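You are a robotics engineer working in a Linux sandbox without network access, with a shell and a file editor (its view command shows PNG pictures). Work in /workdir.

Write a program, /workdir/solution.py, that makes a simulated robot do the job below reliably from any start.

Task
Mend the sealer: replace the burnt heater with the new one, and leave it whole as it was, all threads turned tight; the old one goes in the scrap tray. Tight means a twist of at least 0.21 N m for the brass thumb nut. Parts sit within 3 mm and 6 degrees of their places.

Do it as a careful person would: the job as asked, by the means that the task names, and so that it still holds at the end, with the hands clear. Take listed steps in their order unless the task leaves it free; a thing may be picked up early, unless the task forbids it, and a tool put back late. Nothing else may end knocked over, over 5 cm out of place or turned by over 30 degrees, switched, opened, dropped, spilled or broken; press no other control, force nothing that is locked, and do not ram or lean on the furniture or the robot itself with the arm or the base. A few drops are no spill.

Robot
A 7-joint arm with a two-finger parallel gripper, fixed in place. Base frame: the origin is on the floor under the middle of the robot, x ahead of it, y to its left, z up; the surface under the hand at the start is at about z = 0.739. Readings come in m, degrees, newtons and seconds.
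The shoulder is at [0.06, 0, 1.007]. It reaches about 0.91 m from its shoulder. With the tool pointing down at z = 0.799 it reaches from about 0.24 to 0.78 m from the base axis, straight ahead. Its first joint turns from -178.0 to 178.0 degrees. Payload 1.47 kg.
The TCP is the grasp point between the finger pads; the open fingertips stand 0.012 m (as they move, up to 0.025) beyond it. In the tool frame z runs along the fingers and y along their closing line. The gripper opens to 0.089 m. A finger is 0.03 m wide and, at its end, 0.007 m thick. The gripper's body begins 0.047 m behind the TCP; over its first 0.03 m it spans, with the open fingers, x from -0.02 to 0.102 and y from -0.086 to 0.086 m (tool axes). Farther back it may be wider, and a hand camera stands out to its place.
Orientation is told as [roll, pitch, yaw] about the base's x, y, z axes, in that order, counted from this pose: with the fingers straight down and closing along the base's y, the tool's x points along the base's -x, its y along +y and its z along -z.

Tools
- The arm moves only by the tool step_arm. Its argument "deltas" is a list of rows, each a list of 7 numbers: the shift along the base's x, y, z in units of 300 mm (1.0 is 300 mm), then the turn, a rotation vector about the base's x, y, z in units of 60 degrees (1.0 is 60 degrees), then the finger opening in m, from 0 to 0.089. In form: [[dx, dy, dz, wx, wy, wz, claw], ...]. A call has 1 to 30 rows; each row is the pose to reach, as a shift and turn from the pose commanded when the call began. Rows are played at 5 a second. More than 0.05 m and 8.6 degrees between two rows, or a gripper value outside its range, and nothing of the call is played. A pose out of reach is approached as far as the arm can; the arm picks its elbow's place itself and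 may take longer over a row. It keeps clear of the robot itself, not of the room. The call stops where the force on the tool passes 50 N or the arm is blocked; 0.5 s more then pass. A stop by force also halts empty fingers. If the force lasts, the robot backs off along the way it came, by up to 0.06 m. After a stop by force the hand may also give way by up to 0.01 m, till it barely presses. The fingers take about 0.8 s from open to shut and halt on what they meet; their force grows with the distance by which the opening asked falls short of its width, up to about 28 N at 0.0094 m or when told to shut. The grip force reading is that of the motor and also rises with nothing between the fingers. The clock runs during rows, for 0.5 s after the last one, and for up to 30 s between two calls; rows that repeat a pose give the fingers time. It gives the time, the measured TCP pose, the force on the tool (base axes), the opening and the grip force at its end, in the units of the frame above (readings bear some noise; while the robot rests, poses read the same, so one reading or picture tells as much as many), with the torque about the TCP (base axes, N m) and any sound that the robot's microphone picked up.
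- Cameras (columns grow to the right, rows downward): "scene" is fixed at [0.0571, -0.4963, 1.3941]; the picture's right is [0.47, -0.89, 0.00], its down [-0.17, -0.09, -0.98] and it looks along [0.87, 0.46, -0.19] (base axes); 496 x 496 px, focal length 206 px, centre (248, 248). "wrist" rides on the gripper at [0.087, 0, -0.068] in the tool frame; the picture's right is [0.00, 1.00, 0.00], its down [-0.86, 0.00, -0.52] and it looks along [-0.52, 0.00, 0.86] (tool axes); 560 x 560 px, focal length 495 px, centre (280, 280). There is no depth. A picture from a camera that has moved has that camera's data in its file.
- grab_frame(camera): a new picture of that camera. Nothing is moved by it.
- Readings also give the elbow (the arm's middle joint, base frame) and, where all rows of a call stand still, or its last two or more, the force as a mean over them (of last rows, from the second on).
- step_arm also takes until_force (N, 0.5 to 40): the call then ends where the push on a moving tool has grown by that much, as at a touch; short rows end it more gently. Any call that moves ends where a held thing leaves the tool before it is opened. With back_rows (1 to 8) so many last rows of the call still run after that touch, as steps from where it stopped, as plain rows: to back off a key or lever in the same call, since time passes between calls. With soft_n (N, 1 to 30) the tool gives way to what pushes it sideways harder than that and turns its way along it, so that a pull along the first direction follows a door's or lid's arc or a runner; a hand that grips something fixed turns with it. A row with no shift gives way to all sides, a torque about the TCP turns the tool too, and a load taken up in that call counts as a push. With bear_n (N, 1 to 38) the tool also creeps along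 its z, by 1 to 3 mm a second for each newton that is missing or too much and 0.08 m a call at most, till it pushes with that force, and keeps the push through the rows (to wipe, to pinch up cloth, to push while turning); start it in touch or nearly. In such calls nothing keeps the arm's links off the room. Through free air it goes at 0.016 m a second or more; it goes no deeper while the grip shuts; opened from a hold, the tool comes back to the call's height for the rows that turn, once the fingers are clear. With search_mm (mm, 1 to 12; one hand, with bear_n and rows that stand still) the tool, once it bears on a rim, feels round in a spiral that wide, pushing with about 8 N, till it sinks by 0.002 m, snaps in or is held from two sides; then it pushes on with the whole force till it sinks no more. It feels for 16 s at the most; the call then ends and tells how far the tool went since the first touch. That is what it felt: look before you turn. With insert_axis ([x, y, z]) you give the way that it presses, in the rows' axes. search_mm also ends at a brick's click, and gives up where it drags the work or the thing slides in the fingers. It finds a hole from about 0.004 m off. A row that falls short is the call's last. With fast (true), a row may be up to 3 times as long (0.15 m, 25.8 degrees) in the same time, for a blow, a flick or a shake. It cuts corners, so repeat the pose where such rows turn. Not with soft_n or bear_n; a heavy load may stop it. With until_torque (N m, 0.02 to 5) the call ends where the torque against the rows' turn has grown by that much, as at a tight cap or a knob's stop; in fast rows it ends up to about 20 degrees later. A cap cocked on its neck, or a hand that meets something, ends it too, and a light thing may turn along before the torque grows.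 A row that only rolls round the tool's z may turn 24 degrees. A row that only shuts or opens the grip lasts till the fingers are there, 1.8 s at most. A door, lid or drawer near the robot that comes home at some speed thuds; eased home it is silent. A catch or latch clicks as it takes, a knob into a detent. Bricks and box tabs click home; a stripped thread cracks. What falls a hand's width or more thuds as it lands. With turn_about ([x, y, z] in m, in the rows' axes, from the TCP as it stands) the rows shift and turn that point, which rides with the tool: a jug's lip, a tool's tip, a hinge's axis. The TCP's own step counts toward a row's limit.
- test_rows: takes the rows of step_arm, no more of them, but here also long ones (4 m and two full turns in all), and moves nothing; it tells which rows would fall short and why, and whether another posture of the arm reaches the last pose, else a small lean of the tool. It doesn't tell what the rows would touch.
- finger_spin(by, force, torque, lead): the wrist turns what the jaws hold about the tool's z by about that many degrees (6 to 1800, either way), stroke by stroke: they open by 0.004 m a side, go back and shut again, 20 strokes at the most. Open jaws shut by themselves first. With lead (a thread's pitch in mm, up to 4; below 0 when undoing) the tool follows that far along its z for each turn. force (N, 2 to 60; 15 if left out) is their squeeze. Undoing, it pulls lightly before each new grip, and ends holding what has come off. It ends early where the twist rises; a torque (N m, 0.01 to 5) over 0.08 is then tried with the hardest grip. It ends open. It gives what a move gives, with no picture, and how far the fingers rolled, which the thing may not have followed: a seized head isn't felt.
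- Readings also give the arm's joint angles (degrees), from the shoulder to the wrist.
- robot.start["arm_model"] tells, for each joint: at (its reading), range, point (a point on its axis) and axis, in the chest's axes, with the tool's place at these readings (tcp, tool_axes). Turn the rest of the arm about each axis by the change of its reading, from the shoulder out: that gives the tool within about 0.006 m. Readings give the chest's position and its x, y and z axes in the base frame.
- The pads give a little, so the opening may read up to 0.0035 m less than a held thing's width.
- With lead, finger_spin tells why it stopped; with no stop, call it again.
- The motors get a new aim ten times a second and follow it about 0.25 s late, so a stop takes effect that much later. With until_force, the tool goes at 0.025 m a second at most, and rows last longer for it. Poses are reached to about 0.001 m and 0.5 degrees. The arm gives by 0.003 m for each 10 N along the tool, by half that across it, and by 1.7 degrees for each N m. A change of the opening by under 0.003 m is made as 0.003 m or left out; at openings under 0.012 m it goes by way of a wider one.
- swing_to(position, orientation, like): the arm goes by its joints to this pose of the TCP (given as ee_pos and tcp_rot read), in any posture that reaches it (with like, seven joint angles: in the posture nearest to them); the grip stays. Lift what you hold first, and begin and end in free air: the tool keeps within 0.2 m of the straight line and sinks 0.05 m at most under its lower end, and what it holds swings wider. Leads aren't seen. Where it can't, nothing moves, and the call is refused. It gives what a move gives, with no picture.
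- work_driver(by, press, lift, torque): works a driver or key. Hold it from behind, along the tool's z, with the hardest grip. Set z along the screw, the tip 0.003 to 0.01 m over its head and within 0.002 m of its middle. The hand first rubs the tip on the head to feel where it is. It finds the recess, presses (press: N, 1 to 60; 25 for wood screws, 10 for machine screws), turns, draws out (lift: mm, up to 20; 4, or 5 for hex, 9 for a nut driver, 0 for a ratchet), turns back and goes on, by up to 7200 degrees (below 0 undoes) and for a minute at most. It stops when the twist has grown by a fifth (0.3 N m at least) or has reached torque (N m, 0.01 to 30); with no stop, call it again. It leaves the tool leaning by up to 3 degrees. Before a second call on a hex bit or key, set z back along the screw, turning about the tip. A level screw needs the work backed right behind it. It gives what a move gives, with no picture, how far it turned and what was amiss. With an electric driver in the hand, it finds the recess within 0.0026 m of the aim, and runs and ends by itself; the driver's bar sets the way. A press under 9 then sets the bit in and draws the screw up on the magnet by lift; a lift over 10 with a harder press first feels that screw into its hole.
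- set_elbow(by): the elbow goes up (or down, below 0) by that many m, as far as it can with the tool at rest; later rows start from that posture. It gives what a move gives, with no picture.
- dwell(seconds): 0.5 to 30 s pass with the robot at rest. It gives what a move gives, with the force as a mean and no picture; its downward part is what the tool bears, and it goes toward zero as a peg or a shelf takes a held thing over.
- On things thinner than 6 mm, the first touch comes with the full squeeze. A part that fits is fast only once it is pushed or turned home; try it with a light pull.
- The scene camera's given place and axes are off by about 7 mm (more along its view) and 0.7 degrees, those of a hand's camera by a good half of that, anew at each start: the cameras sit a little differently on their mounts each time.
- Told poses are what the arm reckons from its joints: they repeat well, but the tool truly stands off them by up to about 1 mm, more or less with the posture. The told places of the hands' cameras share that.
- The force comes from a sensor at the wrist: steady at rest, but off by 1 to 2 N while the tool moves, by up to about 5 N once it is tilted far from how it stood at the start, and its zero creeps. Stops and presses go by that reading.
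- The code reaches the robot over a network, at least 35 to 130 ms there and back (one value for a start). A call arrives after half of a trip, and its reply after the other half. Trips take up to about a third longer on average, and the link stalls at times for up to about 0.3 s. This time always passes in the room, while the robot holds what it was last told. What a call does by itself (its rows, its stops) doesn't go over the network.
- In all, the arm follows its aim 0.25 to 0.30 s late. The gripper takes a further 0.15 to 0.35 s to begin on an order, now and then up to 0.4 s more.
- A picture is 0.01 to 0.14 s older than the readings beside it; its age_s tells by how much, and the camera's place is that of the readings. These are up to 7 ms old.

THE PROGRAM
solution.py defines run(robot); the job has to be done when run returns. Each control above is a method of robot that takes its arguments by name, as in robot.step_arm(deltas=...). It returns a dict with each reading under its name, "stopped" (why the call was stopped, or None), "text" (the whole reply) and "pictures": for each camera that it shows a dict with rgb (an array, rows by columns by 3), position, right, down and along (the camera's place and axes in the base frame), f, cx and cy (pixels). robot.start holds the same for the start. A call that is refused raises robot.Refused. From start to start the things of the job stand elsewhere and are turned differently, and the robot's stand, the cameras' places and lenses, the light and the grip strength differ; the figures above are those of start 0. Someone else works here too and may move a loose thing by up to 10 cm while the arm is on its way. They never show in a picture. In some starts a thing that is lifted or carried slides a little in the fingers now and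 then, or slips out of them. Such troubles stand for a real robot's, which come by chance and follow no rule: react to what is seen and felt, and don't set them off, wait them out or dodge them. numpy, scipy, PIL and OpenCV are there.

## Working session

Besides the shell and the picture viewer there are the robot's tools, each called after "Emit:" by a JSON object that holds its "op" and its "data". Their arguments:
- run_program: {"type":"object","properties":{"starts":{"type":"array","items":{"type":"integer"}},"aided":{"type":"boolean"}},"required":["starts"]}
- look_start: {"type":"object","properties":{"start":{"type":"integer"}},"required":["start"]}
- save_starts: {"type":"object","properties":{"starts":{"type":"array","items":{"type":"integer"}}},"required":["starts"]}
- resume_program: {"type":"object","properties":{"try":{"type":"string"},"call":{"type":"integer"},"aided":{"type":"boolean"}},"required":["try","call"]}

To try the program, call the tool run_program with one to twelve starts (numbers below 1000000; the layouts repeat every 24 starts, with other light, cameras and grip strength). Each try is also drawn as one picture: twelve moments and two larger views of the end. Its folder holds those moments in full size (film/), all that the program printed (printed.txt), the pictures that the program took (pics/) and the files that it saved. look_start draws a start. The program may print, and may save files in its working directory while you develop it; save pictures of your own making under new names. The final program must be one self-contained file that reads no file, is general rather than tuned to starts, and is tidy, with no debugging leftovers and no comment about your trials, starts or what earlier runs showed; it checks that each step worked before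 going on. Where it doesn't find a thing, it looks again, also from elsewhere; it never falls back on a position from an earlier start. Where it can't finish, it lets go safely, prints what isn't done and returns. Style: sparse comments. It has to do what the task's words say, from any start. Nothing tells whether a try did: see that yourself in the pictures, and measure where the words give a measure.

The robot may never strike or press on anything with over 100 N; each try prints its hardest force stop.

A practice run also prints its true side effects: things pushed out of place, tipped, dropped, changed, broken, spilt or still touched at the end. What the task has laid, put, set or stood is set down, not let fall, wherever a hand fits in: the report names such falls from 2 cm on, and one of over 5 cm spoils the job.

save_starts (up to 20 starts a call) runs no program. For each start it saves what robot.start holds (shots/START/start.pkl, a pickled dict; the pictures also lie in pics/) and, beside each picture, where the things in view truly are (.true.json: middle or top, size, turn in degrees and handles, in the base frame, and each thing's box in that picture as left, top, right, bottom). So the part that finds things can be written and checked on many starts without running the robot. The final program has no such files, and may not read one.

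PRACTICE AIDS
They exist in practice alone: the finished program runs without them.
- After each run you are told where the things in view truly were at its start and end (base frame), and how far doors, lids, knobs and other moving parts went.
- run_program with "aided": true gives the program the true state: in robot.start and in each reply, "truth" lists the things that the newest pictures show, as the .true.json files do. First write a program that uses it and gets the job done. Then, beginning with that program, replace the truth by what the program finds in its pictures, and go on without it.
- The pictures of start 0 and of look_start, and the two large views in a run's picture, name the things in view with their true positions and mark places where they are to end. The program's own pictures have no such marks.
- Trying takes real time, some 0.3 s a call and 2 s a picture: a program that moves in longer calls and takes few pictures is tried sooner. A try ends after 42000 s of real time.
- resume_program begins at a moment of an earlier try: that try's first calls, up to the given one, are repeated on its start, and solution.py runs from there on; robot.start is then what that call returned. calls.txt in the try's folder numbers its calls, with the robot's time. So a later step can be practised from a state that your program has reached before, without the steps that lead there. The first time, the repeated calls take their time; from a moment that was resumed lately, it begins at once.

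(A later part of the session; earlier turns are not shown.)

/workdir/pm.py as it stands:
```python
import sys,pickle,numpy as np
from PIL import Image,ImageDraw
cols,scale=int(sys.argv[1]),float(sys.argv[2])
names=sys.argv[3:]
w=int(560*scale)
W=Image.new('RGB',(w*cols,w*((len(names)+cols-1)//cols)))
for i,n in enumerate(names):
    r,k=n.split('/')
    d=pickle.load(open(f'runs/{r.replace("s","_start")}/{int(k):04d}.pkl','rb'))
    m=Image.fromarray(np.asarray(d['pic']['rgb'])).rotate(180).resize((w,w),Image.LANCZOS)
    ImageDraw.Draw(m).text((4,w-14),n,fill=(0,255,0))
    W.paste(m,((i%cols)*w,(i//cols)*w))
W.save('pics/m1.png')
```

```bash
cd /workdir && cat src/b_view.py src/z_dev.py harness/drop2.py; cat why.py; ls runs | tail -30
```

```text
def white_balanced(rgb):
    """Take out the colour cast, judged by the nearly grey mid tones."""
    small = cv2.resize(rgb, (70, 70), interpolation=cv2.INTER_AREA).reshape(-1, 3)
    greys = small[(small.min(1) > 0.7 * small.max(1)) & (small.min(1) > 35) & (small.max(1) < 160)]
    if len(greys) < 100:
        return rgb
    return rgb / np.median(greys / greys.mean(1, keepdims=True), axis=0)


class View:
    """A wrist picture with the hand's pose; `mount` is the shared correction of the camera's seat."""

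    HIDDEN, CLEAR, FINGER = 0, 1, 2

    def __init__(self, picture, tcp, axes, gap, mount):
        self.rgb = white_balanced(cv2.GaussianBlur(np.asarray(picture["rgb"], np.float32), (0, 0), 0.6))
        self.focal = picture["f"]
        self.middle = np.array([picture["cx"], picture["cy"]]) - 0.5
        self.told_eye = np.array(picture["position"], float)
        self.told_axes = np.array([picture["right"], picture["down"], picture["along"]], float).T
        self.tcp, self.tool, self.gap, self.mount = tcp, axes, gap, mount
        self.cover = np.full(self.rgb.shape[:2], self.CLEAR, np.uint8)
        tip = tip_length(gap)
        for side in (-1, 1):
            inner = gap / 2 - 0.001
            pad = lattice([-0.017, 0.017], [inner, inner + 0.013], [tip - 0.04, tip + 0.002])
            link = lattice([-0.019, 0.019], [inner, inner + 0.04], [-0.04, tip - 0.035])
            for box in (pad, link):
                pixels = self.project(tcp + box * [1, side, 1] @ axes.T)
                cv2.fillConvexPoly(self.cover, cv2.convexHull(pixels.astype(np.int32)), self.FINGER)

    @property
    def eye(self):
        return self.told_eye + self.told_axes @ self.mount[:3]

    @property
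    def axes(self):
        return self.told_axes @ turn(self.mount[3:])

    def project(self, points):
        local = (points - self.eye) @ self.axes
        return self.middle + self.focal * local[..., :2] / np.maximum(local[..., 2:], 0.005)

    def ground(self, pixels, height):
        """Where the rays through these pixels meet a level plane."""
        flat = (pixels - self.middle) / self.focal
        rays = np.concatenate([flat, np.ones_like(flat[..., :1])], -1) @ self.axes.T
        return self.eye + rays * (height - self.eye[2]) / rays[..., 2:]

    def shade(self, bodies):
        """The pixels that these bodies, each given as points, cover."""
        mask = np.zeros(self.cover.shape, np.uint8)
        for points in bodies:
            if len(points):
                cv2.fillConvexPoly(mask, cv2.convexHull(self.project(points).round().astype(np.int32)), 1)
        return mask > 0

    def sample(self, points):
        """Colours at these points, and which of them are in sight."""
        pixels = self.project(points).astype(np.float32)
        grid = pixels if pixels.ndim == 3 else pixels[None]
        colours = cv2.remap(self.rgb, grid, None, cv2.INTER_CUBIC, borderMode=cv2.BORDER_REPLICATE)
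        cover = cv2.remap(self.cover, grid, None, cv2.INTER_NEAREST).reshape(points.shape[:-1])
        between = np.abs((points - self.tcp) @ self.tool[:, 1]) < self.gap / 2 + 0.002
        return colours.reshape(points.shape), (cover == self.CLEAR) | (cover == self.FINGER) & between


def level_grid(centre, half, cell):
    steps = np.arange(-half, half + cell / 2, cell)
    return centre + lattice(steps, steps, [0.0]).reshape(len(steps), len(steps), 3)


def is_yellow(rgb):
    r, g, b = np.moveaxis(rgb, -1, 0)
    return (r > 30) & (g > 0.42 * r) & (g < 1.05 * r) & (b < 0.62 * g) & (b < 0.5 * r)


def is_brass(rgb):
    r, g, b = np.moveaxis(rgb, -1, 0)
    return is_yellow(rgb) | (np.minimum(r, g) > 200) & (b < 0.88 * g)


def is_red(rgb):
    r, g, b = np.moveaxis(rgb, -1, 0)
    return (r > 60) & (g < 0.42 * r) & (b < 0.45 * r) & (g - b < 0.17 * r)


def is_blue(rgb):
    r, g, b = np.moveaxis(rgb, -1, 0)
    return (b > 35) & (b > 1.25 * r) & (g > 1.1 * r)


def is_dark(rgb):
    return rgb.max(-1) < 75


def is_grey(rgb):
    return rgb.min(-1) > 0.6 * rgb.max(-1)


def shifted_sum(maps, layers, offsets):
    """Sum of maps[layer], each read at its offset."""
    pad = int(np.abs(offsets).max()) + 1
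    padded = np.pad(maps, ((0, 0), (pad, pad), (pad, pad)))
    rows, cols = maps.shape[1:]
    total = np.zeros((rows, cols), np.float32)
    for layer, (i, j) in zip(layers, np.rint(offsets).astype(int) + pad):
        total += padded[layer, i:i + rows, j:j + cols]
    return total


def match_outline(view, outline, face, colour, centre, half, cell, yaws=(0.0,), count=3):
    """Best (score, place, yaw) of a level outline near centre whose face points have that colour."""
    points, normals = outline
    grid = level_grid(centre, half + np.linalg.norm(points, axis=1).max(), cell)
    rgb, seen = view.sample(grid)
    tone = np.log(cv2.GaussianBlur(rgb, (0, 0), 0.7).clip(0) + 25)
    down, across = np.gradient(tone, axis=(0, 1))
    inside = ndimage.binary_erosion(seen, iterations=2)
    edges = []
    for angle in np.arange(16) * np.pi / 16:
        along = np.linalg.norm(down * np.cos(angle) + across * np.sin(angle), axis=-1)
        aside = np.linalg.norm(across * np.cos(angle) - down * np.sin(angle), axis=-1)
        strength = (along - 2 * aside).clip(0)
        edges.append(np.where(inside, strength / (strength + 0.04), 0.25))
    edges = np.array(edges, np.float32)
    tinted = np.where(seen, colour(rgb), 0.5).astype(np.float32)[None]
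    best, best_yaw = np.zeros(seen.shape), np.zeros(seen.shape)
    for yaw in yaws:
        spin = turn(UP * yaw).T
        facing = normals @ spin
        layers = np.rint(np.arctan2(facing[:, 1], facing[:, 0]) * 16 / np.pi).astype(int) % 16
        score = shifted_sum(edges, layers, (points @ spin)[:, :2] / cell) / len(points)
        score *= shifted_sum(tinted, [0] * len(face), (face @ spin)[:, :2] / cell) / len(face)
        best_yaw[score > best] = yaw
        best = np.maximum(best, score)
    best[np.abs(grid - centre).max(-1) > half] = 0.0
    peaks = np.argwhere((best == ndimage.maximum_filter(best, int(0.02 / cell))) & (best > 0.15))
    peaks = sorted(map(tuple, peaks), key=lambda at: -best[at])[:count]
    return [(best[at], grid[at], best_yaw[at]) for at in peaks]


def trace_edges(view, points, normals, span):
    """For each point the offset along its normal to the clearest edge, and that edge's strength."""
    steps = np.linspace(-span, span, 41)
    rgb, seen = view.sample(points[:, None] + normals[:, None] * steps[:, None])
    slope = ndimage.gaussian_filter1d(np.sqrt(rgb.clip(0) + 10), 1.5, axis=1, order=1, mode="nearest")
    pixel = np.linalg.norm(points - view.eye, axis=1) / view.focal
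    slope = np.linalg.norm(slope, axis=-1) * pixel[:, None] / (steps[1] - steps[0])
    best = np.argmax(slope * (1 - 0.5 * (steps / span) ** 2), axis=1)
    rows = np.arange(len(points))
    for _ in range(4):
        best = best.clip(1, len(steps) - 2)
        best += np.argmax(slope[rows[:, None], best[:, None] + [-1, 0, 1]], axis=1) - 1
    peaked = (best > 0) & (best < len(steps) - 1)
    return steps[best], slope[rows, best] * peaked, seen.all(axis=1)


def fit_outline(view, outline, place, yaw=0.0, turns=False, span=0.002):
    """Settle a level outline on the picture's edges: place, yaw and the share of it that fits."""
    pixel = np.linalg.norm(place - view.eye) / view.focal
    growth, share = 0.0, 0.0
    for reach in (max(span, 3 * pixel), max(span / 2, 2.5 * pixel), 2.5 * pixel):
        points, normals = (part @ turn(UP * yaw).T for part in outline)
        offsets, strength, seen = trace_edges(view, place + points + growth * normals, normals, reach)
        used = seen & (strength > 0.12)
        if used.sum() < 0.25 * len(points):
            return place, yaw, 0.0
        terms = np.column_stack([normals[:, :2], np.ones(len(points)), np.cross(points, normals)[:, 2] * turns])
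        weights = used.astype(float)
        for _ in range(8):
            step = np.linalg.lstsq(terms * weights[:, None], offsets * weights, rcond=None)[0]
            errors = (offsets - terms @ step) / pixel
            weights = used / np.sqrt(1 + (errors / 0.5) ** 2)
        place = place + [step[0], step[1], 0.0]
        growth += step[2]
        yaw += np.degrees(step[3])
        share = (used & (np.abs(errors) < 1.2)).sum() / max(seen.sum(), 0.6 * len(points))
    return place, yaw, share


class Sealer:
    """The sealer's frame: origin on the bench, yaw facing away from the robot, u to the left."""

    def __init__(self, origin, yaw):
        self.origin, self.yaw = np.array(origin, float), yaw

    def at(self, u=0.0, back=0.0, height=0.0):
        return self.origin + heading(self.yaw + 90) * u + heading(self.yaw) * back + UP * height

    def points(self, local):
        return self.origin + local @ np.array([heading(self.yaw + 90), heading(self.yaw), UP])


def spot_sealer(views, bench):
    """Two brass nuts the right way apart over a blue base, or None."""
    nuts = []
    for view in views:
        centre = view.ground(view.middle, bench + NUT_TOP)
        nuts += match_outline(view, circle(NUT_RIM, 32), circle(0.009, 12)[0], is_brass, centre, 0.33, 0.0015)
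    base = lattice([-0.1, -0.09, -0.08, 0.08, 0.09, 0.1], [-0.028, -0.02, 0.02, 0.028], [BASE_TOP])
    best, best_score = None, 0.0
    for (first, a, _), (second, b, _) in combinations(nuts, 2):
        misfit = abs(np.linalg.norm(a - b) - 2 * STUD_U)
        if misfit > 0.016 or min(first, second) < 0.5:
            continue
        origin = (a + b) / 2 - UP * NUT_TOP
        sealer = Sealer(origin, yaw_of(origin) + wrap(yaw_of(a - b) + 90 - yaw_of(origin), 180))
        samples = [view.sample(sealer.points(base)) for view in views]
        blue = np.any([is_blue(rgb) & seen for rgb, seen in samples], axis=0).mean()
        if blue > 0.3 and first + second + blue - 10 * misfit > best_score:
            best, best_score = sealer, first + second + blue - 10 * misfit
    return best


class BenchMap:
    """Which cells of the bench around the sealer look bare, and where the leaflet stands."""

    CELL, HALF = 0.004, 0.6

    def __init__(self, views, sealer):
        self.grid = level_grid(sealer.origin, self.HALF, self.CELL)
        self.bare = np.zeros(self.grid.shape[:2], bool)
        self.white = self.bare.copy()
        near = np.linalg.norm(self.grid - sealer.origin, axis=-1) < 0.25
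        samples = [view.sample(self.grid) for view in views]
        level = np.median(np.concatenate([rgb[seen & near].mean(-1) for rgb, seen in samples]))
        for rgb, seen in samples:
            tone = cv2.blur(rgb, (3, 3))
            light = tone.mean(-1)
            even = ndimage.morphological_gradient(light, 3) < 0.25 * level
            neutral = tone.min(-1) > 0.8 * tone.max(-1)
            self.bare |= ndimage.binary_opening(seen & even & neutral & (light > 0.45 * level) & (light < 1.6 * level),
                                                iterations=4)
            self.white |= seen & is_grey(rgb) & (rgb.mean(-1) > 1.6 * level)
        labels = ndimage.label(self.bare)[0]
        self.bare = labels == np.bincount(labels[near & self.bare], minlength=2).argmax()
        hull = cv2.convexHull(np.argwhere(self.bare)[:, ::-1].astype(np.int32))
        top = cv2.fillConvexPoly(np.zeros(self.bare.shape, np.uint8), hull, 1)
        self.edge_distance = ndimage.distance_transform_edt(np.pad(top, 1))[1:-1, 1:-1] * self.CELL

    def margin(self, points):
        """How far these points lie inside the part of the bench that was seen."""
        cells = np.rint((points - self.grid[0, 0])[..., :2] / self.CELL).astype(int).clip(0, len(self.grid) - 1)
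        return self.edge_distance[cells[..., 0], cells[..., 1]]

    def leaflet(self, facing):
        """Points on the leaflet's two sheets, found by its white front edge with bare bench around."""
        sheet = lattice([0.006, 0.012], np.linspace(-0.2, 0.2, 21), [0.0])
        front = lattice([-0.02], np.linspace(-0.2, 0.2, 21), [0.0])
        ends = lattice([0.0, 0.01], [-0.26, -0.24, 0.24, 0.26], [0.0])
        maps = np.array([self.white, self.bare], np.float32)
        best = (0.0, None, None)
        for yaw in facing + np.arange(-40, 41, 2.0):
            to_cells = turn(UP * yaw).T[:, :2] / self.CELL
            white, before, beside = (shifted_sum(maps, [layer] * len(points), points @ to_cells) / len(points)
                                     for layer, points in ((0, sheet), (1, front), (1, ends)))
            score = white * (0.3 + before) * (0.3 + beside) * (self.edge_distance > 0.0)
            if score.max() > best[0]:
                best = (score.max(), self.grid[np.unravel_index(score.argmax(), score.shape)], yaw)
        score, foot, yaw = best
        if score < 0.3:
            return np.zeros((0, 3))
        slope, along = lattice(np.linspace(-1, 1, 29), np.linspace(-0.22, 0.22, 23)).T
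        return foot + np.column_stack([0.096 * (1 + slope), along, 0.265 * (1 - np.abs(slope))]) @ turn(UP * yaw).T


# ---- development hooks ----
import pickle, sys, traceback
_run = run
_LOG = []
_JOB = []
_NAMES = {'brass thumb nut':'nut','bearing bridge':'bridge','bronze wheel collar':'collar','knurled fin wheel':'wheel','burnt heater':'old','heater':'heater','scrap tray':'tray','insulating washer':'washer','leaflet':'leaflet'}
def _where():
    f = sys._getframe(2); names = []
    while f:
        n = f.f_code.co_name
        if n in ('attempt', 'run'): break
        if n not in ('follow', 'move', 'wrapped', '<listcomp>', '<lambda>', 'look', '_look'): names.append(n)
        f = f.f_back
    return '.'.join(names[::-1])
def _log(s):
    _LOG.append(s)
class _Spy:
    def __init__(self, robot):
        self._r = robot; self.start = robot.start; self.Refused = robot.Refused; self.n = 0; self.last = None
    def __getattr__(self, name):
        def wrapped(**kw):
            self.n += 1
            r = self.last = getattr(self._r, name)(**kw)
            if 'ee_pos' in r:
                j = _JOB[0] if _JOB else None
                p = np.array(r['ee_pos']); F = np.array(r['wrist_force'])
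                if j is not None and j.sealer is not None:
                    M = np.array([heading(j.sealer.yaw + 90), heading(j.sealer.yaw), UP]); p = M @ (p - j.sealer.origin); F = M @ F
                extra = [l for l in r['text'].split('\n') if l.startswith('heard')]
                f = lambda v, k: ','.join(f'{x:.{k}f}' for x in v)
                q = r['joint angles']
                _log(f"{self.n} t{r['time_s']:.0f} {_where()} p{f(p*1000,1)} r{f(r['tcp_rot'],1)} F{f(F,1)} T{f(r['torque'],2)} g{r['finger_gap']*1000:.1f} q{f(q,0)} {' '.join(extra)} {(r['stopped'] or '')[:62]}")
            return r
        return wrapped
_init = Workplace.__init__
def _job_init(self, robot):
    _init(self, robot); _JOB.append(self)
Workplace.__init__ = _job_init
_arm_look = Arm.look
def _look(self):
    v = _arm_look(self); r = self.robot.last; j = _JOB[0]; w = _where()
    d = dict(pic=dict(r['pictures']['wrist']), pos=self.tcp, rot=self.axes, gap=self.gap, truth=r.get('truth'), mount=self.mount.copy(), where=w,
             sealer=j.sealer and (j.sealer.origin.copy(), j.sealer.yaw), held=j.held and (j.held.name, j.hold.offset, j.hold.axes),
             parts={p.name: (p.place, p.yaw, p.fitted) for p in j.parts})
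    f = sys._getframe(1)
    while f and 'part' not in f.f_locals and 'nut' not in f.f_locals: f = f.f_back
    d['part'] = f and getattr(f.f_locals.get('part', f.f_locals.get('nut')), 'name', None)
    pickle.dump(d, open(f'{self.robot.n:04d}.pkl', 'wb'))
    s = f'{self.robot.n} LOOK {w} {d["part"]}'
    if j.held and r.get('truth'):
        c = j.held_place() - self.axes @ j.hold.axes[:, 2] * j.held.kind.size[2] / 2
        t = min((t for t in r['truth'] if 'centre' in t), key=lambda t: np.linalg.norm(t['centre'] - c))
        s += f" true-held {_NAMES.get(t['name'])} {np.round((t['centre'] - c) @ self.axes * 1000, 1)} yaw {t['yaw']} tilt {t['tilt']}"
    _log(s)
    return v
Arm.look = _look
_find = find_part
def find_part(view, kind, centre, half, *a, **k):
    r = _find(view, kind, centre, half, *a, **k)
    if r or half < 0.2: _log('   FIND ' + ' | '.join(f'{s.score:.2f} {np.round((s.place - centre) @ view.tool * 1000, 1)} y{s.yaw:.1f}' for s in r[:2]))
    return r
_ft = fit_solid
def fit_solid(kind, sights, place):
    r = _ft(kind, sights, place); S = _JOB[0].sealer; M = np.array([heading(S.yaw + 90), heading(S.yaw), UP])
    _log(f'   TILTED {len(sights)} at {np.round(M @ (place - S.origin) * 1000)} ' + (f'{np.round(M @ (r[0] - S.origin) * 1000, 1)} axis {np.round(M @ r[1], 2)}' if r else 'None'))
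    return r
_print = print
def print(*a):
    s = ' '.join(map(str, a)); _log('PRINT ' + s); _print(s[:110])
def run(robot):
    try:
        _run(_Spy(robot))
    except Exception:
        _log(traceback.format_exc()); print(traceback.format_exc()[-200:])
    finally:
        open('log.txt', 'w').write('\n'.join(_LOG) + '\n')

# ---- harness: let parts fall over the sealer during the job ----
_TN={'left thumb nut':'brass thumb nut','right thumb nut':'brass thumb nut','bridge':'bearing bridge','collar':'bronze wheel collar','wheel':'knurled fin wheel','burnt heater':'burnt heater','new heater':'heater'}
_go = Workplace.go_over
_H = dict(rng=None, done=set())
def _go_over(job, tcp, axes):
    arm, S = job.arm, job.sealer
    if job.hold and sys._getframe(1).f_code.co_name in ('set_down', 'slide_on'):
        if _H['rng'] is None: _H['rng'] = np.random.default_rng(int(abs(S.origin[0]) * 1e6) + SEED)
        rng = _H['rng']; M = np.array([heading(S.yaw + 90), heading(S.yaw), UP])
        part = job.held; key = (part.name, sys._getframe(1).f_code.co_name)
        pts = [arm.aim + (tcp - arm.aim) * t for t in np.linspace(0, 1, 60)]
        pts = [p for p in pts if abs((M @ (p - S.origin))[0]) < .15 and abs((M @ (p - S.origin))[1]) < .065 and np.linalg.norm((p - part.seat)[:2]) > .01]
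        if pts and key not in _H['done']:
            _H['done'].add(key)
            if rng.random() < CHANCE:
                p = at_height(pts[rng.integers(len(pts))], S.origin[2] + (.196 if part.kind is WHEEL else .186))
                _go(job, *drawn_into_reach(p, arm.aim_axes))
                arm.jaws(arm.gap + .012); arm.robot.dwell(seconds=2); arm.jaws(0.0)
                ts = []
                for cam in ('scene', 'wrist'):
                    ts += [t for t in arm.robot.grab_frame(camera=cam).get('truth') or [] if t['name'] == _TN[part.name]]
                ts = {(*np.round(M @ (t['centre'] - S.origin) * 1000).astype(int).tolist(), t['tilt']) for t in ts if np.linalg.norm((t['centre'] - S.at(-SHAFT_U))[:2]) > .004 and not any(is_near(t['centre'], [o.place], .005) for o in job.nuts if o is not part)}
                print(f'DROP {part.name} {key[1]} at {np.round(M @ (p - S.origin) * 1000)[:2]} -> {ts}')
                raise Failure('-')
    _go(job, tcp, axes)
Workplace.go_over = _go_over
import sys,glob
pat,key=sys.argv[1],sys.argv[2]; b=int(sys.argv[3]) if len(sys.argv)>3 else 6; a=int(sys.argv[4]) if len(sys.argv)>4 else 0; mx=int(sys.argv[5]) if len(sys.argv)>5 else 1
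for f in sorted(glob.glob(f'runs/{pat}/log.txt')):
    L=open(f).read().split('\n'); n=0
    for i,l in enumerate(L):
        if key in l and n<mx:
            n+=1; print('==',f.split('/')[1])
            for m in L[max(0,i-b):i+a+1]: print(m.replace('stopped in row','STOP').replace('the force on the tool changed by as much','force')[:int(__import__("os").environ.get("W",150))].rstrip())
022_start114
022_start115
022_start116
022_start117
022_start118
022_start119
023_start117
023_start120
023_start121
023_start122
023_start123
023_start124
023_start125
023_start126
023_start127
023_start128
023_start129
023_start130
024_start104
024_start105
024_start109
024_start113
024_start121
024_start128
024_start13
024_start17
024_start22
024_start8
024_start9
024_start96
```

```bash
cd /workdir; cat slips.py; python3 slips.py '02[1-4]' 2>&1 | tail -40
```

```text
import glob,re,sys
for f in sorted(glob.glob(f'runs/{sys.argv[1]}/log.txt')):
    L=open(f).read().split('\n')
    for i,l in enumerate(L):
        if 'left the tool' in l and not l.startswith('PRINT'):
            w=l.split(); g=next(x for x in L[i::-1] if 'close_on' in x).split()
            look=next((x for x in L[i:] if 'LOOK' in x),'? ? ? ?').split(' ',3)[3]
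            j=next((k for k in range(i,len(L)) if 'close_on' in L[k] or 'tip_down.jaws' in L[k]),None)
            n=L[j].split() if j else ['']*4
            print(f.split('/')[1].replace('_start','s'),look[:11],w[2].replace('lay_aside.set_down.','').replace('lift_off.',''),f'+{int(w[1][1:])-int(g[1][1:])}s',re.sub(r'\.\d','',w[3]),'->',re.sub(r'\.\d','',n[3]),'ASKEW' if 'lay_out' in n[2] else '')
```

```bash
cd /workdir && python3 slips.py '0*' 2>&1 | tail -70; for s in 104 109 113 13 17 22 9; do echo "== $s"; grep PRINT runs/024_start$s/log.txt | cut -c1-170 | uniq -c | head -14; done
```

```text
008s0 ? scrap.go_over +2s p-196,-160,185 ->  
Traceback (most recent call last):
  File "/workdir/slips.py", line 10, in <module>
    print(f.split('/')[1].replace('_start','s'),look[:11],w[2].replace('lay_aside.set_down.','').replace('lift_off.',''),f'+{int(w[1][1:])-int(g[1][1:])}s',re.sub(r'\.\d','',w[3]),'->',re.sub(r'\.\d','',n[3]),'ASKEW' if 'lay_out' in n[2] else '')
                                                                                                                             ~~~^^^^^^^^^^
ValueError: invalid literal for int() with base 10: ''
== 104
      1 PRINT DROP left thumb nut set_down at [142. -42.] -> set()
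      1 PRINT Trying again: -
      6 PRINT Trying again: the hand cannot get at the left thumb nut
      1 PRINT Stopped because the hand cannot get at the left thumb nut.
      1 PRINT Not done: take off the left thumb nut; take off the right thumb nut; take off the bridge; take off the collar; take off the wheel; put the burnt heater in the scrap
== 109
      1 PRINT DROP bridge set_down at [ -7. -60.] -> {(-4, -94, 6, 0)}
      1 PRINT Trying again: -
      1 PRINT DROP collar set_down at [ 37. -61.] -> {(18, -59, 10, 166)}
      1 PRINT Trying again: -
      1 PRINT Trying again: the new heater slid in the fingers
      1 PRINT Trying again: a move was stopped (stopped in row 6: the held thing left the tool; the commanded pose is now the measured one)
      1 PRINT Trying again: the collar is out of the hand's reach
      1 PRINT Trying again: the hand cannot get at the collar
      1 PRINT Trying again: the collar is out of the hand's reach
      1 PRINT Trying again: the collar was not gripped
      1 PRINT Trying again: the collar is out of the hand's reach
      1 PRINT Trying again: the hand cannot get at the collar
      1 PRINT Trying again: the collar is out of the hand's reach
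      1 PRINT Stopped because the hand cannot get at the collar.
== 113
      1 PRINT DROP right thumb nut set_down at [-121.  -41.] -> {(-232, -61, 8, 180)}
      1 PRINT Trying again: -
      1 PRINT DROP collar set_down at [111.  -0.] -> {(83, -74, 17, 90)}
      1 PRINT Trying again: -
      1 PRINT DROP burnt heater set_down at [133. -22.] -> {(-2300, -1532, -60740, 96)}
      1 PRINT Trying again: -
      1 PRINT Trying again: a move was stopped (the arm fell short)
      5 PRINT Trying again: it found no way there; nothing moved
      1 PRINT Going on although it found no way there; nothing moved.
      7 PRINT Trying again: it found no way there; nothing moved
      1 PRINT Stopped because it found no way there; nothing moved.
      1 PRINT Not done: put the burnt heater in the scrap tray; fit the new heater; fit the wheel; fit the collar; fit the bridge; screw the left thumb nut tight; screw the right
      1 PRINT The hand was not withdrawn: it found no way there; nothing moved
== 13
      1 PRINT DROP right thumb nut set_down at [-114.   -7.] -> set()
      1 PRINT Trying again: -
      1 PRINT DROP new heater slide_on at [26. 18.] -> set()
      1 PRINT Trying again: -
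      1 PRINT DROP collar slide_on at [ 85. -61.] -> set()
      1 PRINT Trying again: -
      1 PRINT DROP bridge slide_on at [ -0. -37.] -> set()
      1 PRINT Trying again: -
      1 PRINT Trying again: a move was stopped (stopped in row 14: the held thing left the tool; the commanded pose is now the measured one)
      1 PRINT The sealer is mended.
== 17
      1 PRINT Trying again: a move was stopped (stopped in row 17: the held thing left the tool; the commanded pose is now the measured one)
      6 PRINT Trying again: the hand cannot get at the left thumb nut
      1 PRINT Stopped because the hand cannot get at the left thumb nut.
      1 PRINT Not done: take off the left thumb nut; take off the right thumb nut; take off the bridge; take off the collar; take off the wheel; put the burnt heater in the scrap
== 22
      1 PRINT DROP burnt heater set_down at [ 88. -58.] -> {(90, -82, 29, 90)}
      1 PRINT Trying again: -
      6 PRINT Trying again: a move was stopped (the arm fell short)
      1 PRINT Going on although a move was stopped (the arm fell short).
      1 PRINT DROP collar slide_on at [132. -38.] -> {(137, -76, 7, 0)}
      1 PRINT Trying again: -
      1 PRINT Not done: put the burnt heater in the scrap tray.
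== 9
      1 PRINT DROP left thumb nut set_down at [115. -31.] -> {(157, 70, 7, 0)}
      1 PRINT Trying again: -
      1 PRINT DROP right thumb nut set_down at [-119.  -29.] -> set()
      1 PRINT Trying again: -
      2 PRINT Trying again: the right thumb nut was not found
      1 PRINT DROP bridge set_down at [ -0. -52.] -> {(4, -115, 5, 0)}
      1 PRINT Trying again: -
      1 PRINT DROP collar set_down at [ 33. -10.] -> {(-611, -28, 16, 90)}
      1 PRINT Trying again: -
      1 PRINT Trying again: the collar was not found
      1 PRINT Trying again: a move was stopped (stopped in row 3: the held thing left the tool; the commanded pose is now the measured one)
      1 PRINT DROP wheel slide_on at [ 55. -19.] -> {(3853, 1491, -706, 90)}
      1 PRINT Trying again: -
      4 PRINT Trying again: a move was stopped (the arm fell short)
```

```bash
cd /workdir && for p in '01*' '02*'; do python3 slips.py "$p" 2>&1 | cut -c1-140; done; W=170 python3 why.py '024_start17' 'left the tool' 8 14 1
```

```text
011s1 wheel fit.slide_on.go_over +4s p196,-174,196 -> p211,-214,38 
011s1 collar fit.slide_on.go_over +3s p260,0,168 -> p259,10,26 
011s16 collar fit.slide_on.go_over +3s p259,-0,185 -> p259,9,26 
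011s4 wheel fit.slide_on.go_over +2s p219,-220,195 -> p219,-206,38 
011s4 right thumb screw_on.slide_on.go_over +3s p-176,-111,186 -> p-181,-199,27 
011s7 collar fit.slide_on.go_over +3s p114,-96,185 -> p169,-209,26 
011s7 right thumb screw_on.slide_on.go_over +4s p-147,-110,186 -> p-62,-178,29 
011s7 right thumb screw_on.unscrew.stroke +1s p-99,0,145 -> p-99,-0,146 
011s7 right thumb screw_on.unscrew.stroke +2s p-101,0,148 -> p-98,0,146 
011s7 right thumb screw_on.unscrew.stroke +2s p-100,0,146 -> p-98,0,148 
011s7 right thumb screw_on.unscrew.stroke +2s p-100,0,146 -> p-99,0,146 
011s7 right thumb screw_on.go_over +13s p-159,-139,172 -> p-161,-179,28 
011s9 wheel remove.draw_off.pull +2s p34,-0,141 -> p34,0,111 
012s12 ? _run.travel +4s p201,-100,89 ->  
Traceback (most recent call last):
  File "/workdir/slips.py", line 10, in <module>
    print(f.split('/')[1].replace('_start','s'),look[:11],w[2].replace('lay_aside.set_down.','').replace('lift_off.',''),f'+{int(w[1][1:])-i
                                                                                                                             ~~~^^^^^^^^^^
ValueError: invalid literal for int() with base 10: ''
021s107 right thumb remove.go_over +9s p-105,-9,186 -> p-99,0,157 
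021s107 wheel fit.slide_on.go_over +3s p200,-202,184 -> p191,-200,38 
021s112 wheel fit.take_stock.lay_aside.set_down +14s p240,-199,52 -> p240,-198,38 
021s112 bridge fit.take.pick_up.travel +2s p0,-180,56 -> p-0,-180,26 
022s109 bridge remove.go_over +5s p-20,-160,169 -> p35,0,125 
022s109 new heater fit.take.pick_up.travel +2s p-43,119,58 -> p-39,125,27 
022s113 collar remove.go_over +5s p259,-1,186 -> p34,-0,111 
022s113 wheel fit.slide_on.go_over +4s p164,-139,195 -> p224,-242,38 
022s113 collar fit.take.pick_up.travel +1s p245,-7,58 -> p247,-11,26 
022s114 wheel remove.draw_off.pull +3s p34,0,159 -> p34,0,111 
022s119 wheel remove.go_over +7s p219,-0,196 -> p34,-0,78 
023s122 wheel remove.draw_off.pull +2s p34,-0,137 -> p34,-0,111 
023s122 new heater fit.slide_on.go_over +3s p339,-97,184 -> p340,-88,28 
023s125 right thumb remove.go_over +9s p-101,-2,179 -> p-97,0,158 
023s125 collar fit.take.pick_up.travel +2s p21,-159,57 -> p20,-180,26 
023s127 new heater fit.slide_on.go_over +3s p278,-3,185 -> p302,-11,29 
023s129 bridge remove.go_over +6s p0,-180,65 -> p34,-0,125 
023s130 new heater fit.slide_on.go_over +3s p238,0,183 -> p230,-3,28 
024s109 new heater fit.slide_on._go_over.go_over +3s p204,-182,186 -> p222,-199,29 
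024s13 right thumb screw_on.slide_on._go_over.go_over +5s p-171,-111,186 -> p-260,-40,26 
024s17 left thumb  remove._go_over.go_over +11s p164,-65,186 ->  
024s9 new heater fit.take.pick_up.travel +2s p233,-29,58 -> p231,-26,28 
024s9 new heater back_off +2s p233,-29,58 -> p231,-26,28 
== 024_start17
104 t172 remove.unscrew.regrip.let_go.jaws p99.7,-0.3,155.9 r0.2,0.1,-91.0 F-0.3,-0.1,0.1 T0.05,0.00,-0.01 g38.9 q-42,32,28,87,-16,64,-101
105 t174 remove.unscrew.regrip.stroke p99.9,0.4,156.5 r-0.3,0.1,128.8 F0.0,0.4,0.4 T0.02,0.07,-0.02 g38.9 q-25,29,5,87,-2,63,32
106 t175 remove.unscrew.regrip.stroke p100.1,-0.3,156.0 r-0.1,0.0,48.7 F-0.1,-0.1,-0.1 T0.03,0.00,-0.01 g38.9 q-14,30,-10,87,5,63,107
107 t177 remove.unscrew.regrip.close_on.jaws p99.7,-0.4,156.1 r-0.1,0.0,48.7 F-0.1,0.1,0.0 T-0.01,0.01,-0.04 g29.7 q-14,30,-10,87,5,63,107
108 t179 remove.unscrew.stroke p100.1,0.2,156.8 r-0.1,0.1,-171.1 F-0.4,0.0,0.0 T0.06,0.04,-0.02 g29.7 q-32,30,14,87,-8,64,-25
109 t180 remove.unscrew.stroke p100.5,0.2,157.0 r0.1,0.1,-91.1 F-0.0,-0.2,0.6 T0.03,-0.01,-0.01 g29.7 q-42,32,27,87,-15,65,-101
110 t183 remove.unscrew.pull p99.3,0.0,166.0 r0.1,0.1,-91.1 F0.4,-0.0,-0.5 T-0.04,0.01,-0.02 g29.7 q-42,32,27,86,-15,66,-101
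111 t184 remove.unscrew.draw_off.pull p99.7,-0.2,172.8 r0.1,0.1,-91.1 F-0.1,-0.3,-0.9 T0.02,-0.03,-0.01 g29.7 q-41,31,27,85,-14,67,-101
112 t188 remove.lay_aside.set_down._go_over.go_over p164.4,-65.4,186.5 r0.0,0.4,150.8 F-0.4,0.0,0.1 T0.06,0.01,-0.02 g0.0 q-30,12,14,107,-4,60,15 heard: thud STOP 17: the
113 t189 back_off p164.4,-65.2,186.3 r-0.1,0.3,150.9 F-0.3,0.2,0.0 T0.06,0.03,-0.02 g0.0 q-30,12,14,107,-4,60,15
114 t190 back_off p164.4,-65.2,186.3 r-0.1,0.3,150.9 F-0.2,0.1,0.0 T0.04,0.02,-0.01 g0.0 q-30,12,14,107,-4,60,15
PRINT Trying again: a move was stopped (STOP 17: the held thing left the tool; the commanded pose is now the measured one)
115 t192 remove.take_stock.find_again.locate.search.look_at._go_over.go_over p159.1,-43.5,221.0 r0.0,15.0,163.3 F0.0,0.2,0.1 T0.01,0.04,-0.01 g88.8 q-31,5,15,116,-2,45,2
116 LOOK remove.take_stock.find_again.locate.search.look_at left thumb nut
   FIND
117 t196 remove.take_stock.find_again.locate.search.look_at._go_over.go_over p136.9,-83.5,300.0 r0.0,30.2,-126.6 F-0.1,0.4,-0.1 T0.03,0.06,0.01 g88.8 q-36,3,4,104,31,72,-
118 LOOK remove.take_stock.find_again.locate.search.look_at left thumb nut
   FIND 0.15 [-161.1  157.4  -93.8] y0.0 | 0.15 [-130.9  145.5  -76.2] y0.0
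119 t201 remove.take_stock.find_again.locate.search.look_at._go_over.go_over p197.6,-69.4,299.9 r-0.3,29.7,93.5 F0.1,-0.0,0.2 T0.01,0.02,-0.02 g88.8 q-61,7,64,104,-38,76,
120 t202 remove.take_stock.find_again.locate.search.look_at._go_over.go_over.raise_elbow p197.6,-69.5,299.9 r-0.3,29.7,93.5 F-0.1,0.0,0.3 T0.03,0.01,-0.01 g88.8 q-61,7,64
121 LOOK remove.take_stock.find_again.locate.search.look_at left thumb nut
122 t206 remove.take_stock.find_again.locate.search.sweep._go_over.go_over p200.7,-84.7,497.7 r0.2,20.2,166.9 F-0.1,-0.1,0.1 T0.02,-0.01,-0.01 g88.8 q-67,-8,48,83,8,83,-5
123 t207 remove.take_stock.find_again.locate.search.sweep._go_over.go_over.raise_elbow p200.6,-84.6,497.8 r0.2,20.2,166.9 F-0.0,-0.1,0.2 T0.01,0.00,-0.01 g88.8 q-67,-8,48
```

```bash
cd /workdir && sed -i 's/_go_over\.//g' runs/024_start*/log.txt; W=210 python3 why.py '024_start22' 'fell short' 9 1 2 | sed 's/scrap.take_stock.find_again.//'; W=210 python3 why.py '024_start113' 'fell short' 7 12 1 | sed 's/scrap.take_stock.find_again.//'
```

```text
== 024_start22
310 t609 scrap.locate.search.look_at.go_over p355.4,155.1,219.9 r0.1,30.0,154.6 F-0.5,0.7,-0.1 T0.09,0.03,0.06 g88.8 q-42,48,28,65,-29,42,14
311 t611 scrap.locate.search.look_at.go_over p356.6,155.6,218.4 r0.1,30.0,154.6 F-0.4,0.8,0.0 T0.10,0.06,0.06 g88.8 q-42,48,28,65,-29,42,14
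312 LOOK scrap.locate.search.look_at scrap tray
   FIND 0.92 [2.7 0.3 1.6] y58.2 | 0.18 [ -9.8 208.1  -5.3] y159.0
313 t617 scrap.take.pick_up.go_over p347.5,-390.9,219.2 r0.0,31.2,-61.6 F0.4,1.0,0.3 T0.01,0.12,0.09 g88.8 q-131,60,117,141,-21,90,-106
314 t620 scrap.take.pick_up.go_over p344.5,-552.3,218.3 r0.2,31.5,-18.8 F-0.1,0.9,-0.3 T0.07,0.10,0.00 g88.8 q-151,58,153,160,-4,101,-142
315 t620 back_off p344.7,-551.8,218.6 r0.3,31.6,-19.0 F-0.0,0.7,-0.1 T0.05,0.07,0.01 g88.8 q-151,58,152,159,-4,101,-142
316 t621 back_off p344.7,-551.8,218.5 r0.3,31.6,-19.0 F-0.2,0.8,-0.2 T0.07,0.07,0.00 g88.8 q-151,58,152,159,-4,101,-142
317 t622 back_off.raise_elbow p344.7,-551.8,218.5 r0.3,31.6,-19.0 F-0.1,0.6,-0.2 T0.04,0.07,0.01 g88.8 q-151,58,152,159,-4,101,-142
PRINT Trying again: a move was stopped (the arm fell short)
318 t623 scrap.locate.search.look_at.go_over.stand_clear p344.8,-552.0,243.4 r0.0,31.5,-19.2 F0.3,0.7,-0.1 T0.02,0.09,0.02 g88.8 q-154,56,157,156,-1,105,-144
== 024_start22
320 t631 scrap.locate.search.look_at.go_over.stand_clear.swing p618.0,-307.2,357.1 r0.0,-0.1,-163.5 F-0.3,0.5,-0.1 T0.06,0.05,0.01 g88.8 q-160,1,176,99,-0,83,0
321 t638 scrap.locate.search.look_at.go_over p355.2,155.5,218.9 r-0.2,30.2,154.6 F-0.2,0.6,0.0 T0.05,0.05,0.04 g88.8 q-50,53,44,64,-45,46,20
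322 LOOK scrap.locate.search.look_at scrap tray
   FIND 0.92 [ 2.2 -0.3  1.3] y58.3 | 0.18 [ -6.5 207.7  -4.5] y159.0
323 t644 scrap.take.pick_up.go_over p345.6,-390.3,219.2 r-0.1,31.1,-61.8 F-0.0,1.3,0.2 T0.07,0.13,0.06 g88.8 q-124,73,115,140,-29,96,-96
324 t646 scrap.take.pick_up.go_over p343.0,-551.7,219.0 r0.0,31.5,-19.2 F-0.1,0.8,0.0 T0.06,0.08,0.00 g88.8 q-151,58,153,159,-4,101,-142
325 t647 back_off p343.5,-551.5,218.8 r-0.1,31.5,-19.2 F-0.2,0.7,-0.1 T0.07,0.06,-0.01 g88.8 q-151,57,153,159,-4,101,-142
326 t648 back_off p343.5,-551.5,218.8 r-0.1,31.5,-19.2 F-0.2,0.7,-0.1 T0.07,0.07,-0.01 g88.8 q-151,57,153,159,-4,101,-142
327 t649 back_off.raise_elbow p343.5,-551.5,218.8 r-0.1,31.5,-19.2 F-0.2,0.7,0.0 T0.07,0.06,-0.01 g88.8 q-151,57,153,159,-4,101,-142
PRINT Trying again: a move was stopped (the arm fell short)
328 t650 scrap.locate.search.look_at.go_over.stand_clear p343.4,-551.9,241.6 r-0.1,31.4,-19.2 F0.1,0.7,-0.1 T0.04,0.07,0.00 g88.8 q-154,56,157,156,-1,105,-144
== 024_start113
323 LOOK scrap.locate.search.look_at scrap tray
   FIND 0.92 [-0.8  0.3 -0.5] y87.0 | 0.31 [-3.5 34.6 -2.2] y87.0
324 t580 scrap.take.pick_up.go_over p422.2,-374.9,218.8 r0.1,23.0,-29.5 F-0.3,-0.7,-0.2 T0.05,-0.09,-0.01 g88.4 q-94,65,126,146,-24,88,-92
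325 t583 scrap.take.pick_up.go_over p459.8,-677.3,218.5 r-0.4,19.0,54.5 F0.1,-0.0,0.4 T0.02,-0.01,0.03 g88.4 q-43,53,152,154,-5,84,-113
326 t584 back_off p459.9,-676.9,218.4 r-0.3,19.0,54.4 F-0.1,-0.1,0.4 T0.04,-0.02,0.03 g88.4 q-44,53,152,154,-5,84,-113
327 t585 back_off p459.9,-676.9,218.5 r-0.3,19.0,54.4 F-0.1,-0.1,0.3 T0.03,-0.02,0.03 g88.4 q-44,53,152,154,-5,84,-113
328 t586 back_off.raise_elbow p460.2,-676.1,219.1 r0.1,19.0,54.7 F0.0,0.2,0.3 T0.00,-0.01,0.03 g88.4 q-66,47,170,154,7,84,-129
PRINT Trying again: a move was stopped (the arm fell short)
329 t588 scrap.locate.search.look_at.go_over.stand_clear p459.5,-676.7,340.7 r0.2,18.9,54.8 F0.1,-0.2,0.4 T0.01,-0.04,0.04 g88.4 q-49,48,161,134,3,101,-115
330 t588 scrap.locate.search.look_at.go_over.stand_clear p466.4,-680.5,340.5 r0.0,18.3,51.1 F-0.2,-0.3,0.1 T0.03,-0.06,0.04 g88.4 q-50,48,162,134,4,100,-112
332 t589 back_off p466.4,-680.5,340.5 r0.0,18.3,51.1 F-0.0,-0.5,0.4 T0.01,-0.09,0.05 g88.4 q-50,48,162,134,4,100,-112
333 t590 back_off p466.4,-680.5,340.5 r0.0,18.3,51.1 F-0.1,-0.5,0.2 T0.02,-0.08,0.04 g88.4 q-50,48,162,134,4,100,-112
334 t591 back_off.raise_elbow p466.5,-680.6,340.5 r0.0,18.3,51.1 F-0.1,-0.3,0.2 T0.03,-0.05,0.04 g88.4 q-58,46,166,134,6,100,-117
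PRINT Trying again: it found no way there; nothing moved
335 t592 scrap.locate.search.look_at.go_over.stand_clear p466.5,-680.4,340.5 r0.0,18.3,51.1 F-0.1,-0.1,0.2 T0.03,-0.03,0.03 g88.4 q-56,46,165,134,6,100,-116
336 t593 scrap.locate.search.look_at.go_over.stand_clear p466.4,-680.5,340.5 r0.0,18.3,51.1 F-0.1,-0.2,0.4 T0.03,-0.04,0.03 g88.4 q-56,46,165,134,6,100,-116
338 t594 back_off p466.5,-680.5,340.5 r0.0,18.3,51.1 F-0.0,-0.4,0.0 T0.02,-0.06,0.04 g88.4 q-56,46,165,134,6,100,-116
339 t595 back_off p466.5,-680.5,340.5 r0.0,18.3,51.1 F-0.1,-0.3,0.4 T0.04,-0.05,0.04 g88.4 q-56,46,165,134,6,100,-116
340 t596 back_off.raise_elbow p466.7,-680.7,339.5 r0.0,18.3,51.1 F-0.2,-0.4,0.5 T0.05,-0.07,0.04 g88.4 q-67,45,172,134,10,101,-122
PRINT Trying again: it found no way there; nothing moved
```

```bash
cd /workdir && W=200 python3 why.py '024_start17' 'cannot get at' 14 1 1 | sed 's/remove.take_stock.find_again.//'; W=200 python3 why.py '024_start104' 'cannot get at' 12 1 1 | sed 's/remove.take_stock.find_again.//'; ls runs/024_start17 | grep -v pkl; cat lib.py | head -60
```

```text
== 024_start17
145 t238 locate.lay_out.inspect.look_at.go_over p-32.4,-376.6,517.4 r-25.8,17.0,82.2 F-0.3,0.1,0.5 T0.06,0.06,0.00 g88.8 q15,-55,-34,105,-40,91,68
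146 t243 locate.lay_out.inspect.look_at.go_over p-501.0,-370.8,155.3 r-34.9,9.8,19.1 F-0.1,-0.1,-0.1 T0.00,0.00,0.00 g88.8 q75,-68,-121,58,-75,47,110
147 t245 locate.lay_out.inspect.look_at.go_over.raise_elbow p-500.6,-371.0,155.7 r-35.0,9.8,19.1 F-0.1,-0.2,0.4 T0.03,-0.02,0.01 g88.8 q95,-54,-169,62,-23,30,94
148 LOOK locate.lay_out.inspect.look_at left thumb nut
149 t247 locate.lay_out.inspect.look_at.go_over.stand_clear p-492.1,-373.0,337.5 r-35.2,9.7,19.1 F0.1,0.2,0.4 T0.02,0.02,-0.02 g88.8 q91,-53,-148,38,-35,59,91
150 t251 locate.lay_out.inspect.look_at.go_over.stand_clear p-168.8,-458.5,338.8 r-0.1,0.2,101.4 F0.2,-0.0,0.0 T-0.02,0.01,-0.01 g88.8 q32,4,-114,99,4,83,-3
151 t254 locate.lay_out.inspect.look_at.go_over.stand_clear.swing p-169.1,-458.3,337.8 r-0.2,0.1,101.6 F0.1,-0.2,0.4 T-0.01,-0.02,-0.02 g88.8 q-75,-2,-3,99,0,82,0
152 t258 locate.lay_out.inspect.look_at.go_over p-513.2,-331.5,170.2 r0.1,39.7,104.0 F0.1,-0.1,0.4 T0.03,0.01,-0.01 g88.8 q-75,57,-2,56,2,27,-1
153 LOOK locate.lay_out.inspect.look_at left thumb nut
154 t262 locate.lay_out.inspect.look_at.go_over p-481.0,-305.5,154.7 r35.3,9.6,-171.4 F-0.2,-0.2,0.2 T0.03,0.00,0.00 g88.8 q-83,54,14,63,-12,28,-75
155 LOOK locate.lay_out.inspect.look_at left thumb nut
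   TILTED 3 at [-573. -313.   20.] [-575.6 -314.3   14.7] axis [-0.31  0.95 -0.01]
156 t263 back_off p-480.9,-305.5,154.5 r35.2,9.6,-171.4 F-0.0,-0.1,0.3 T0.03,0.00,-0.01 g88.8 q-83,54,14,63,-12,28,-75
157 t264 back_off p-480.9,-305.6,178.9 r35.2,9.6,-171.5 F0.1,-0.3,-0.2 T-0.03,-0.03,0.00 g88.8 q-83,52,15,62,-12,31,-75
PRINT Trying again: the hand cannot get at the left thumb nut
158 t268 locate.search.look_at.go_over p-504.2,-334.0,210.3 r0.2,40.1,103.9 F-0.3,-0.2,0.5 T0.07,-0.01,0.01 g88.8 q-76,52,0,59,-1,29,1
== 024_start104
   FIND 0.15 [-293.7 -170.7 -198.3] y0.0
151 t246 locate.lay_out.inspect.look_at.go_over p368.4,-189.7,533.8 r-15.5,14.2,92.4 F1.0,1.4,0.1 T0.08,0.21,-0.03 g88.8 q17,-23,-34,91,-20,88,66
152 t251 locate.lay_out.inspect.look_at.go_over p246.3,170.7,171.4 r-19.9,8.3,48.7 F0.3,0.9,-0.6 T0.07,0.10,-0.02 g88.8 q-28,59,-45,57,40,55,63
153 t252 locate.lay_out.inspect.look_at.go_over.raise_elbow p246.1,170.8,171.7 r-19.9,8.4,48.7 F0.6,1.0,-0.8 T0.04,0.14,-0.04 g88.8 q-44,51,-12,59,6,49,77
154 LOOK locate.lay_out.inspect.look_at left thumb nut
155 t257 locate.lay_out.inspect.look_at.go_over p280.1,181.1,178.7 r0.0,30.2,130.9 F0.4,1.2,-0.6 T0.06,0.10,-0.03 g88.8 q-53,47,6,70,-6,34,3
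156 LOOK locate.lay_out.inspect.look_at left thumb nut
157 t261 locate.lay_out.inspect.look_at.go_over p313.0,166.7,172.4 r19.9,8.3,-146.7 F0.5,1.3,-0.5 T0.09,0.15,-0.01 g88.8 q-60,53,22,58,-16,50,-73
158 LOOK locate.lay_out.inspect.look_at left thumb nut
   TILTED 2 at [284. 218.  20.] [286.2 217.4  14.9] axis [-0.54  0.84 -0.07]
159 t262 back_off p313.2,166.6,172.2 r19.8,8.3,-146.7 F0.6,1.2,-0.7 T0.08,0.14,-0.01 g88.8 q-60,53,22,58,-16,50,-73
160 t263 back_off p313.7,166.3,177.9 r19.8,8.3,-146.7 F0.9,1.2,-0.8 T0.04,0.16,-0.03 g88.8 q-60,53,22,58,-16,51,-73
PRINT Trying again: the hand cannot get at the left thumb nut
161 t267 locate.search.look_at.go_over p280.0,182.4,220.0 r0.0,30.2,131.1 F0.8,1.5,-0.4 T0.07,0.17,-0.05 g88.8 q-54,45,8,66,-8,39,4
calls.txt
film
film.png
log.txt
pics
printed.txt
solution.py
import glob,pickle,time,sys
exec(''.join(open(f).read() for f in sorted(glob.glob('/workdir/src/[a-y]_*.py'))))
np.set_printoptions(precision=2,suppress=True,linewidth=200)
K={'left thumb nut':NUT,'right thumb nut':NUT,'bridge':BRIDGE,'collar':COLLAR,'wheel':WHEEL,'burnt heater':BURNT,'new heater':HEATER,'scrap tray':TRAY}
TN={'left thumb nut':'brass thumb nut','right thumb nut':'brass thumb nut','bridge':'bearing bridge','collar':'bronze wheel collar','wheel':'knurled fin wheel','burnt heater':'burnt heater','new heater':'heater','scrap tray':'scrap tray'}
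def shots(pat):
    for f in sorted(glob.glob(f'/workdir/runs/{pat}/[0-9]*.pkl')):
        d=pickle.load(open(f,'rb')); d['id']=f.split('/')[-2].replace('_start','s')+'/'+f[-8:-4]; yield d
def mk(d): return View(d['pic'],d['pos'],d['rot'],d['gap'],d['mount'])
```

```bash
cd /workdir && W=200 python3 why.py '024_start22' 'DROP burnt' 0 32 1 | sed 's/scrap.take_stock.find_again.//' | grep -v '^[0-9]* t'
```

```text
== 024_start22
PRINT DROP burnt heater set_down at [ 88. -58.] -> {(90, -82, 29, 90)}
PRINT Trying again: -
255 LOOK locate.search.look_at burnt heater
   FIND 0.27 [-15.2   1.3  -7.1] y0.0 | 0.22 [ -58.  -134.1  -26.5] y0.0
257 LOOK locate.search.look_at burnt heater
   FIND 0.28 [ -3.3 -16.8  -1.8] y0.0 | 0.20 [170.6 -84.3  98. ] y0.0
259 LOOK locate.search.look_at burnt heater
   FIND 0.29 [-2.7 20.2 -1.7] y0.0 | 0.20 [-54.5  57.4 -31.8] y0.0
263 LOOK locate.search.sweep burnt heater
266 LOOK locate.search.sweep burnt heater
269 LOOK locate.search.sweep burnt heater
272 LOOK locate.search.sweep burnt heater
275 LOOK locate.search.sweep burnt heater
278 LOOK locate.search.sweep burnt heater
```

```bash
cd /workdir && python3 pm.py 3 0.7 024s22/255 024s22/257 024s22/259 024s17/153 024s104/156 024s104/158
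```

```text
(no output)
```

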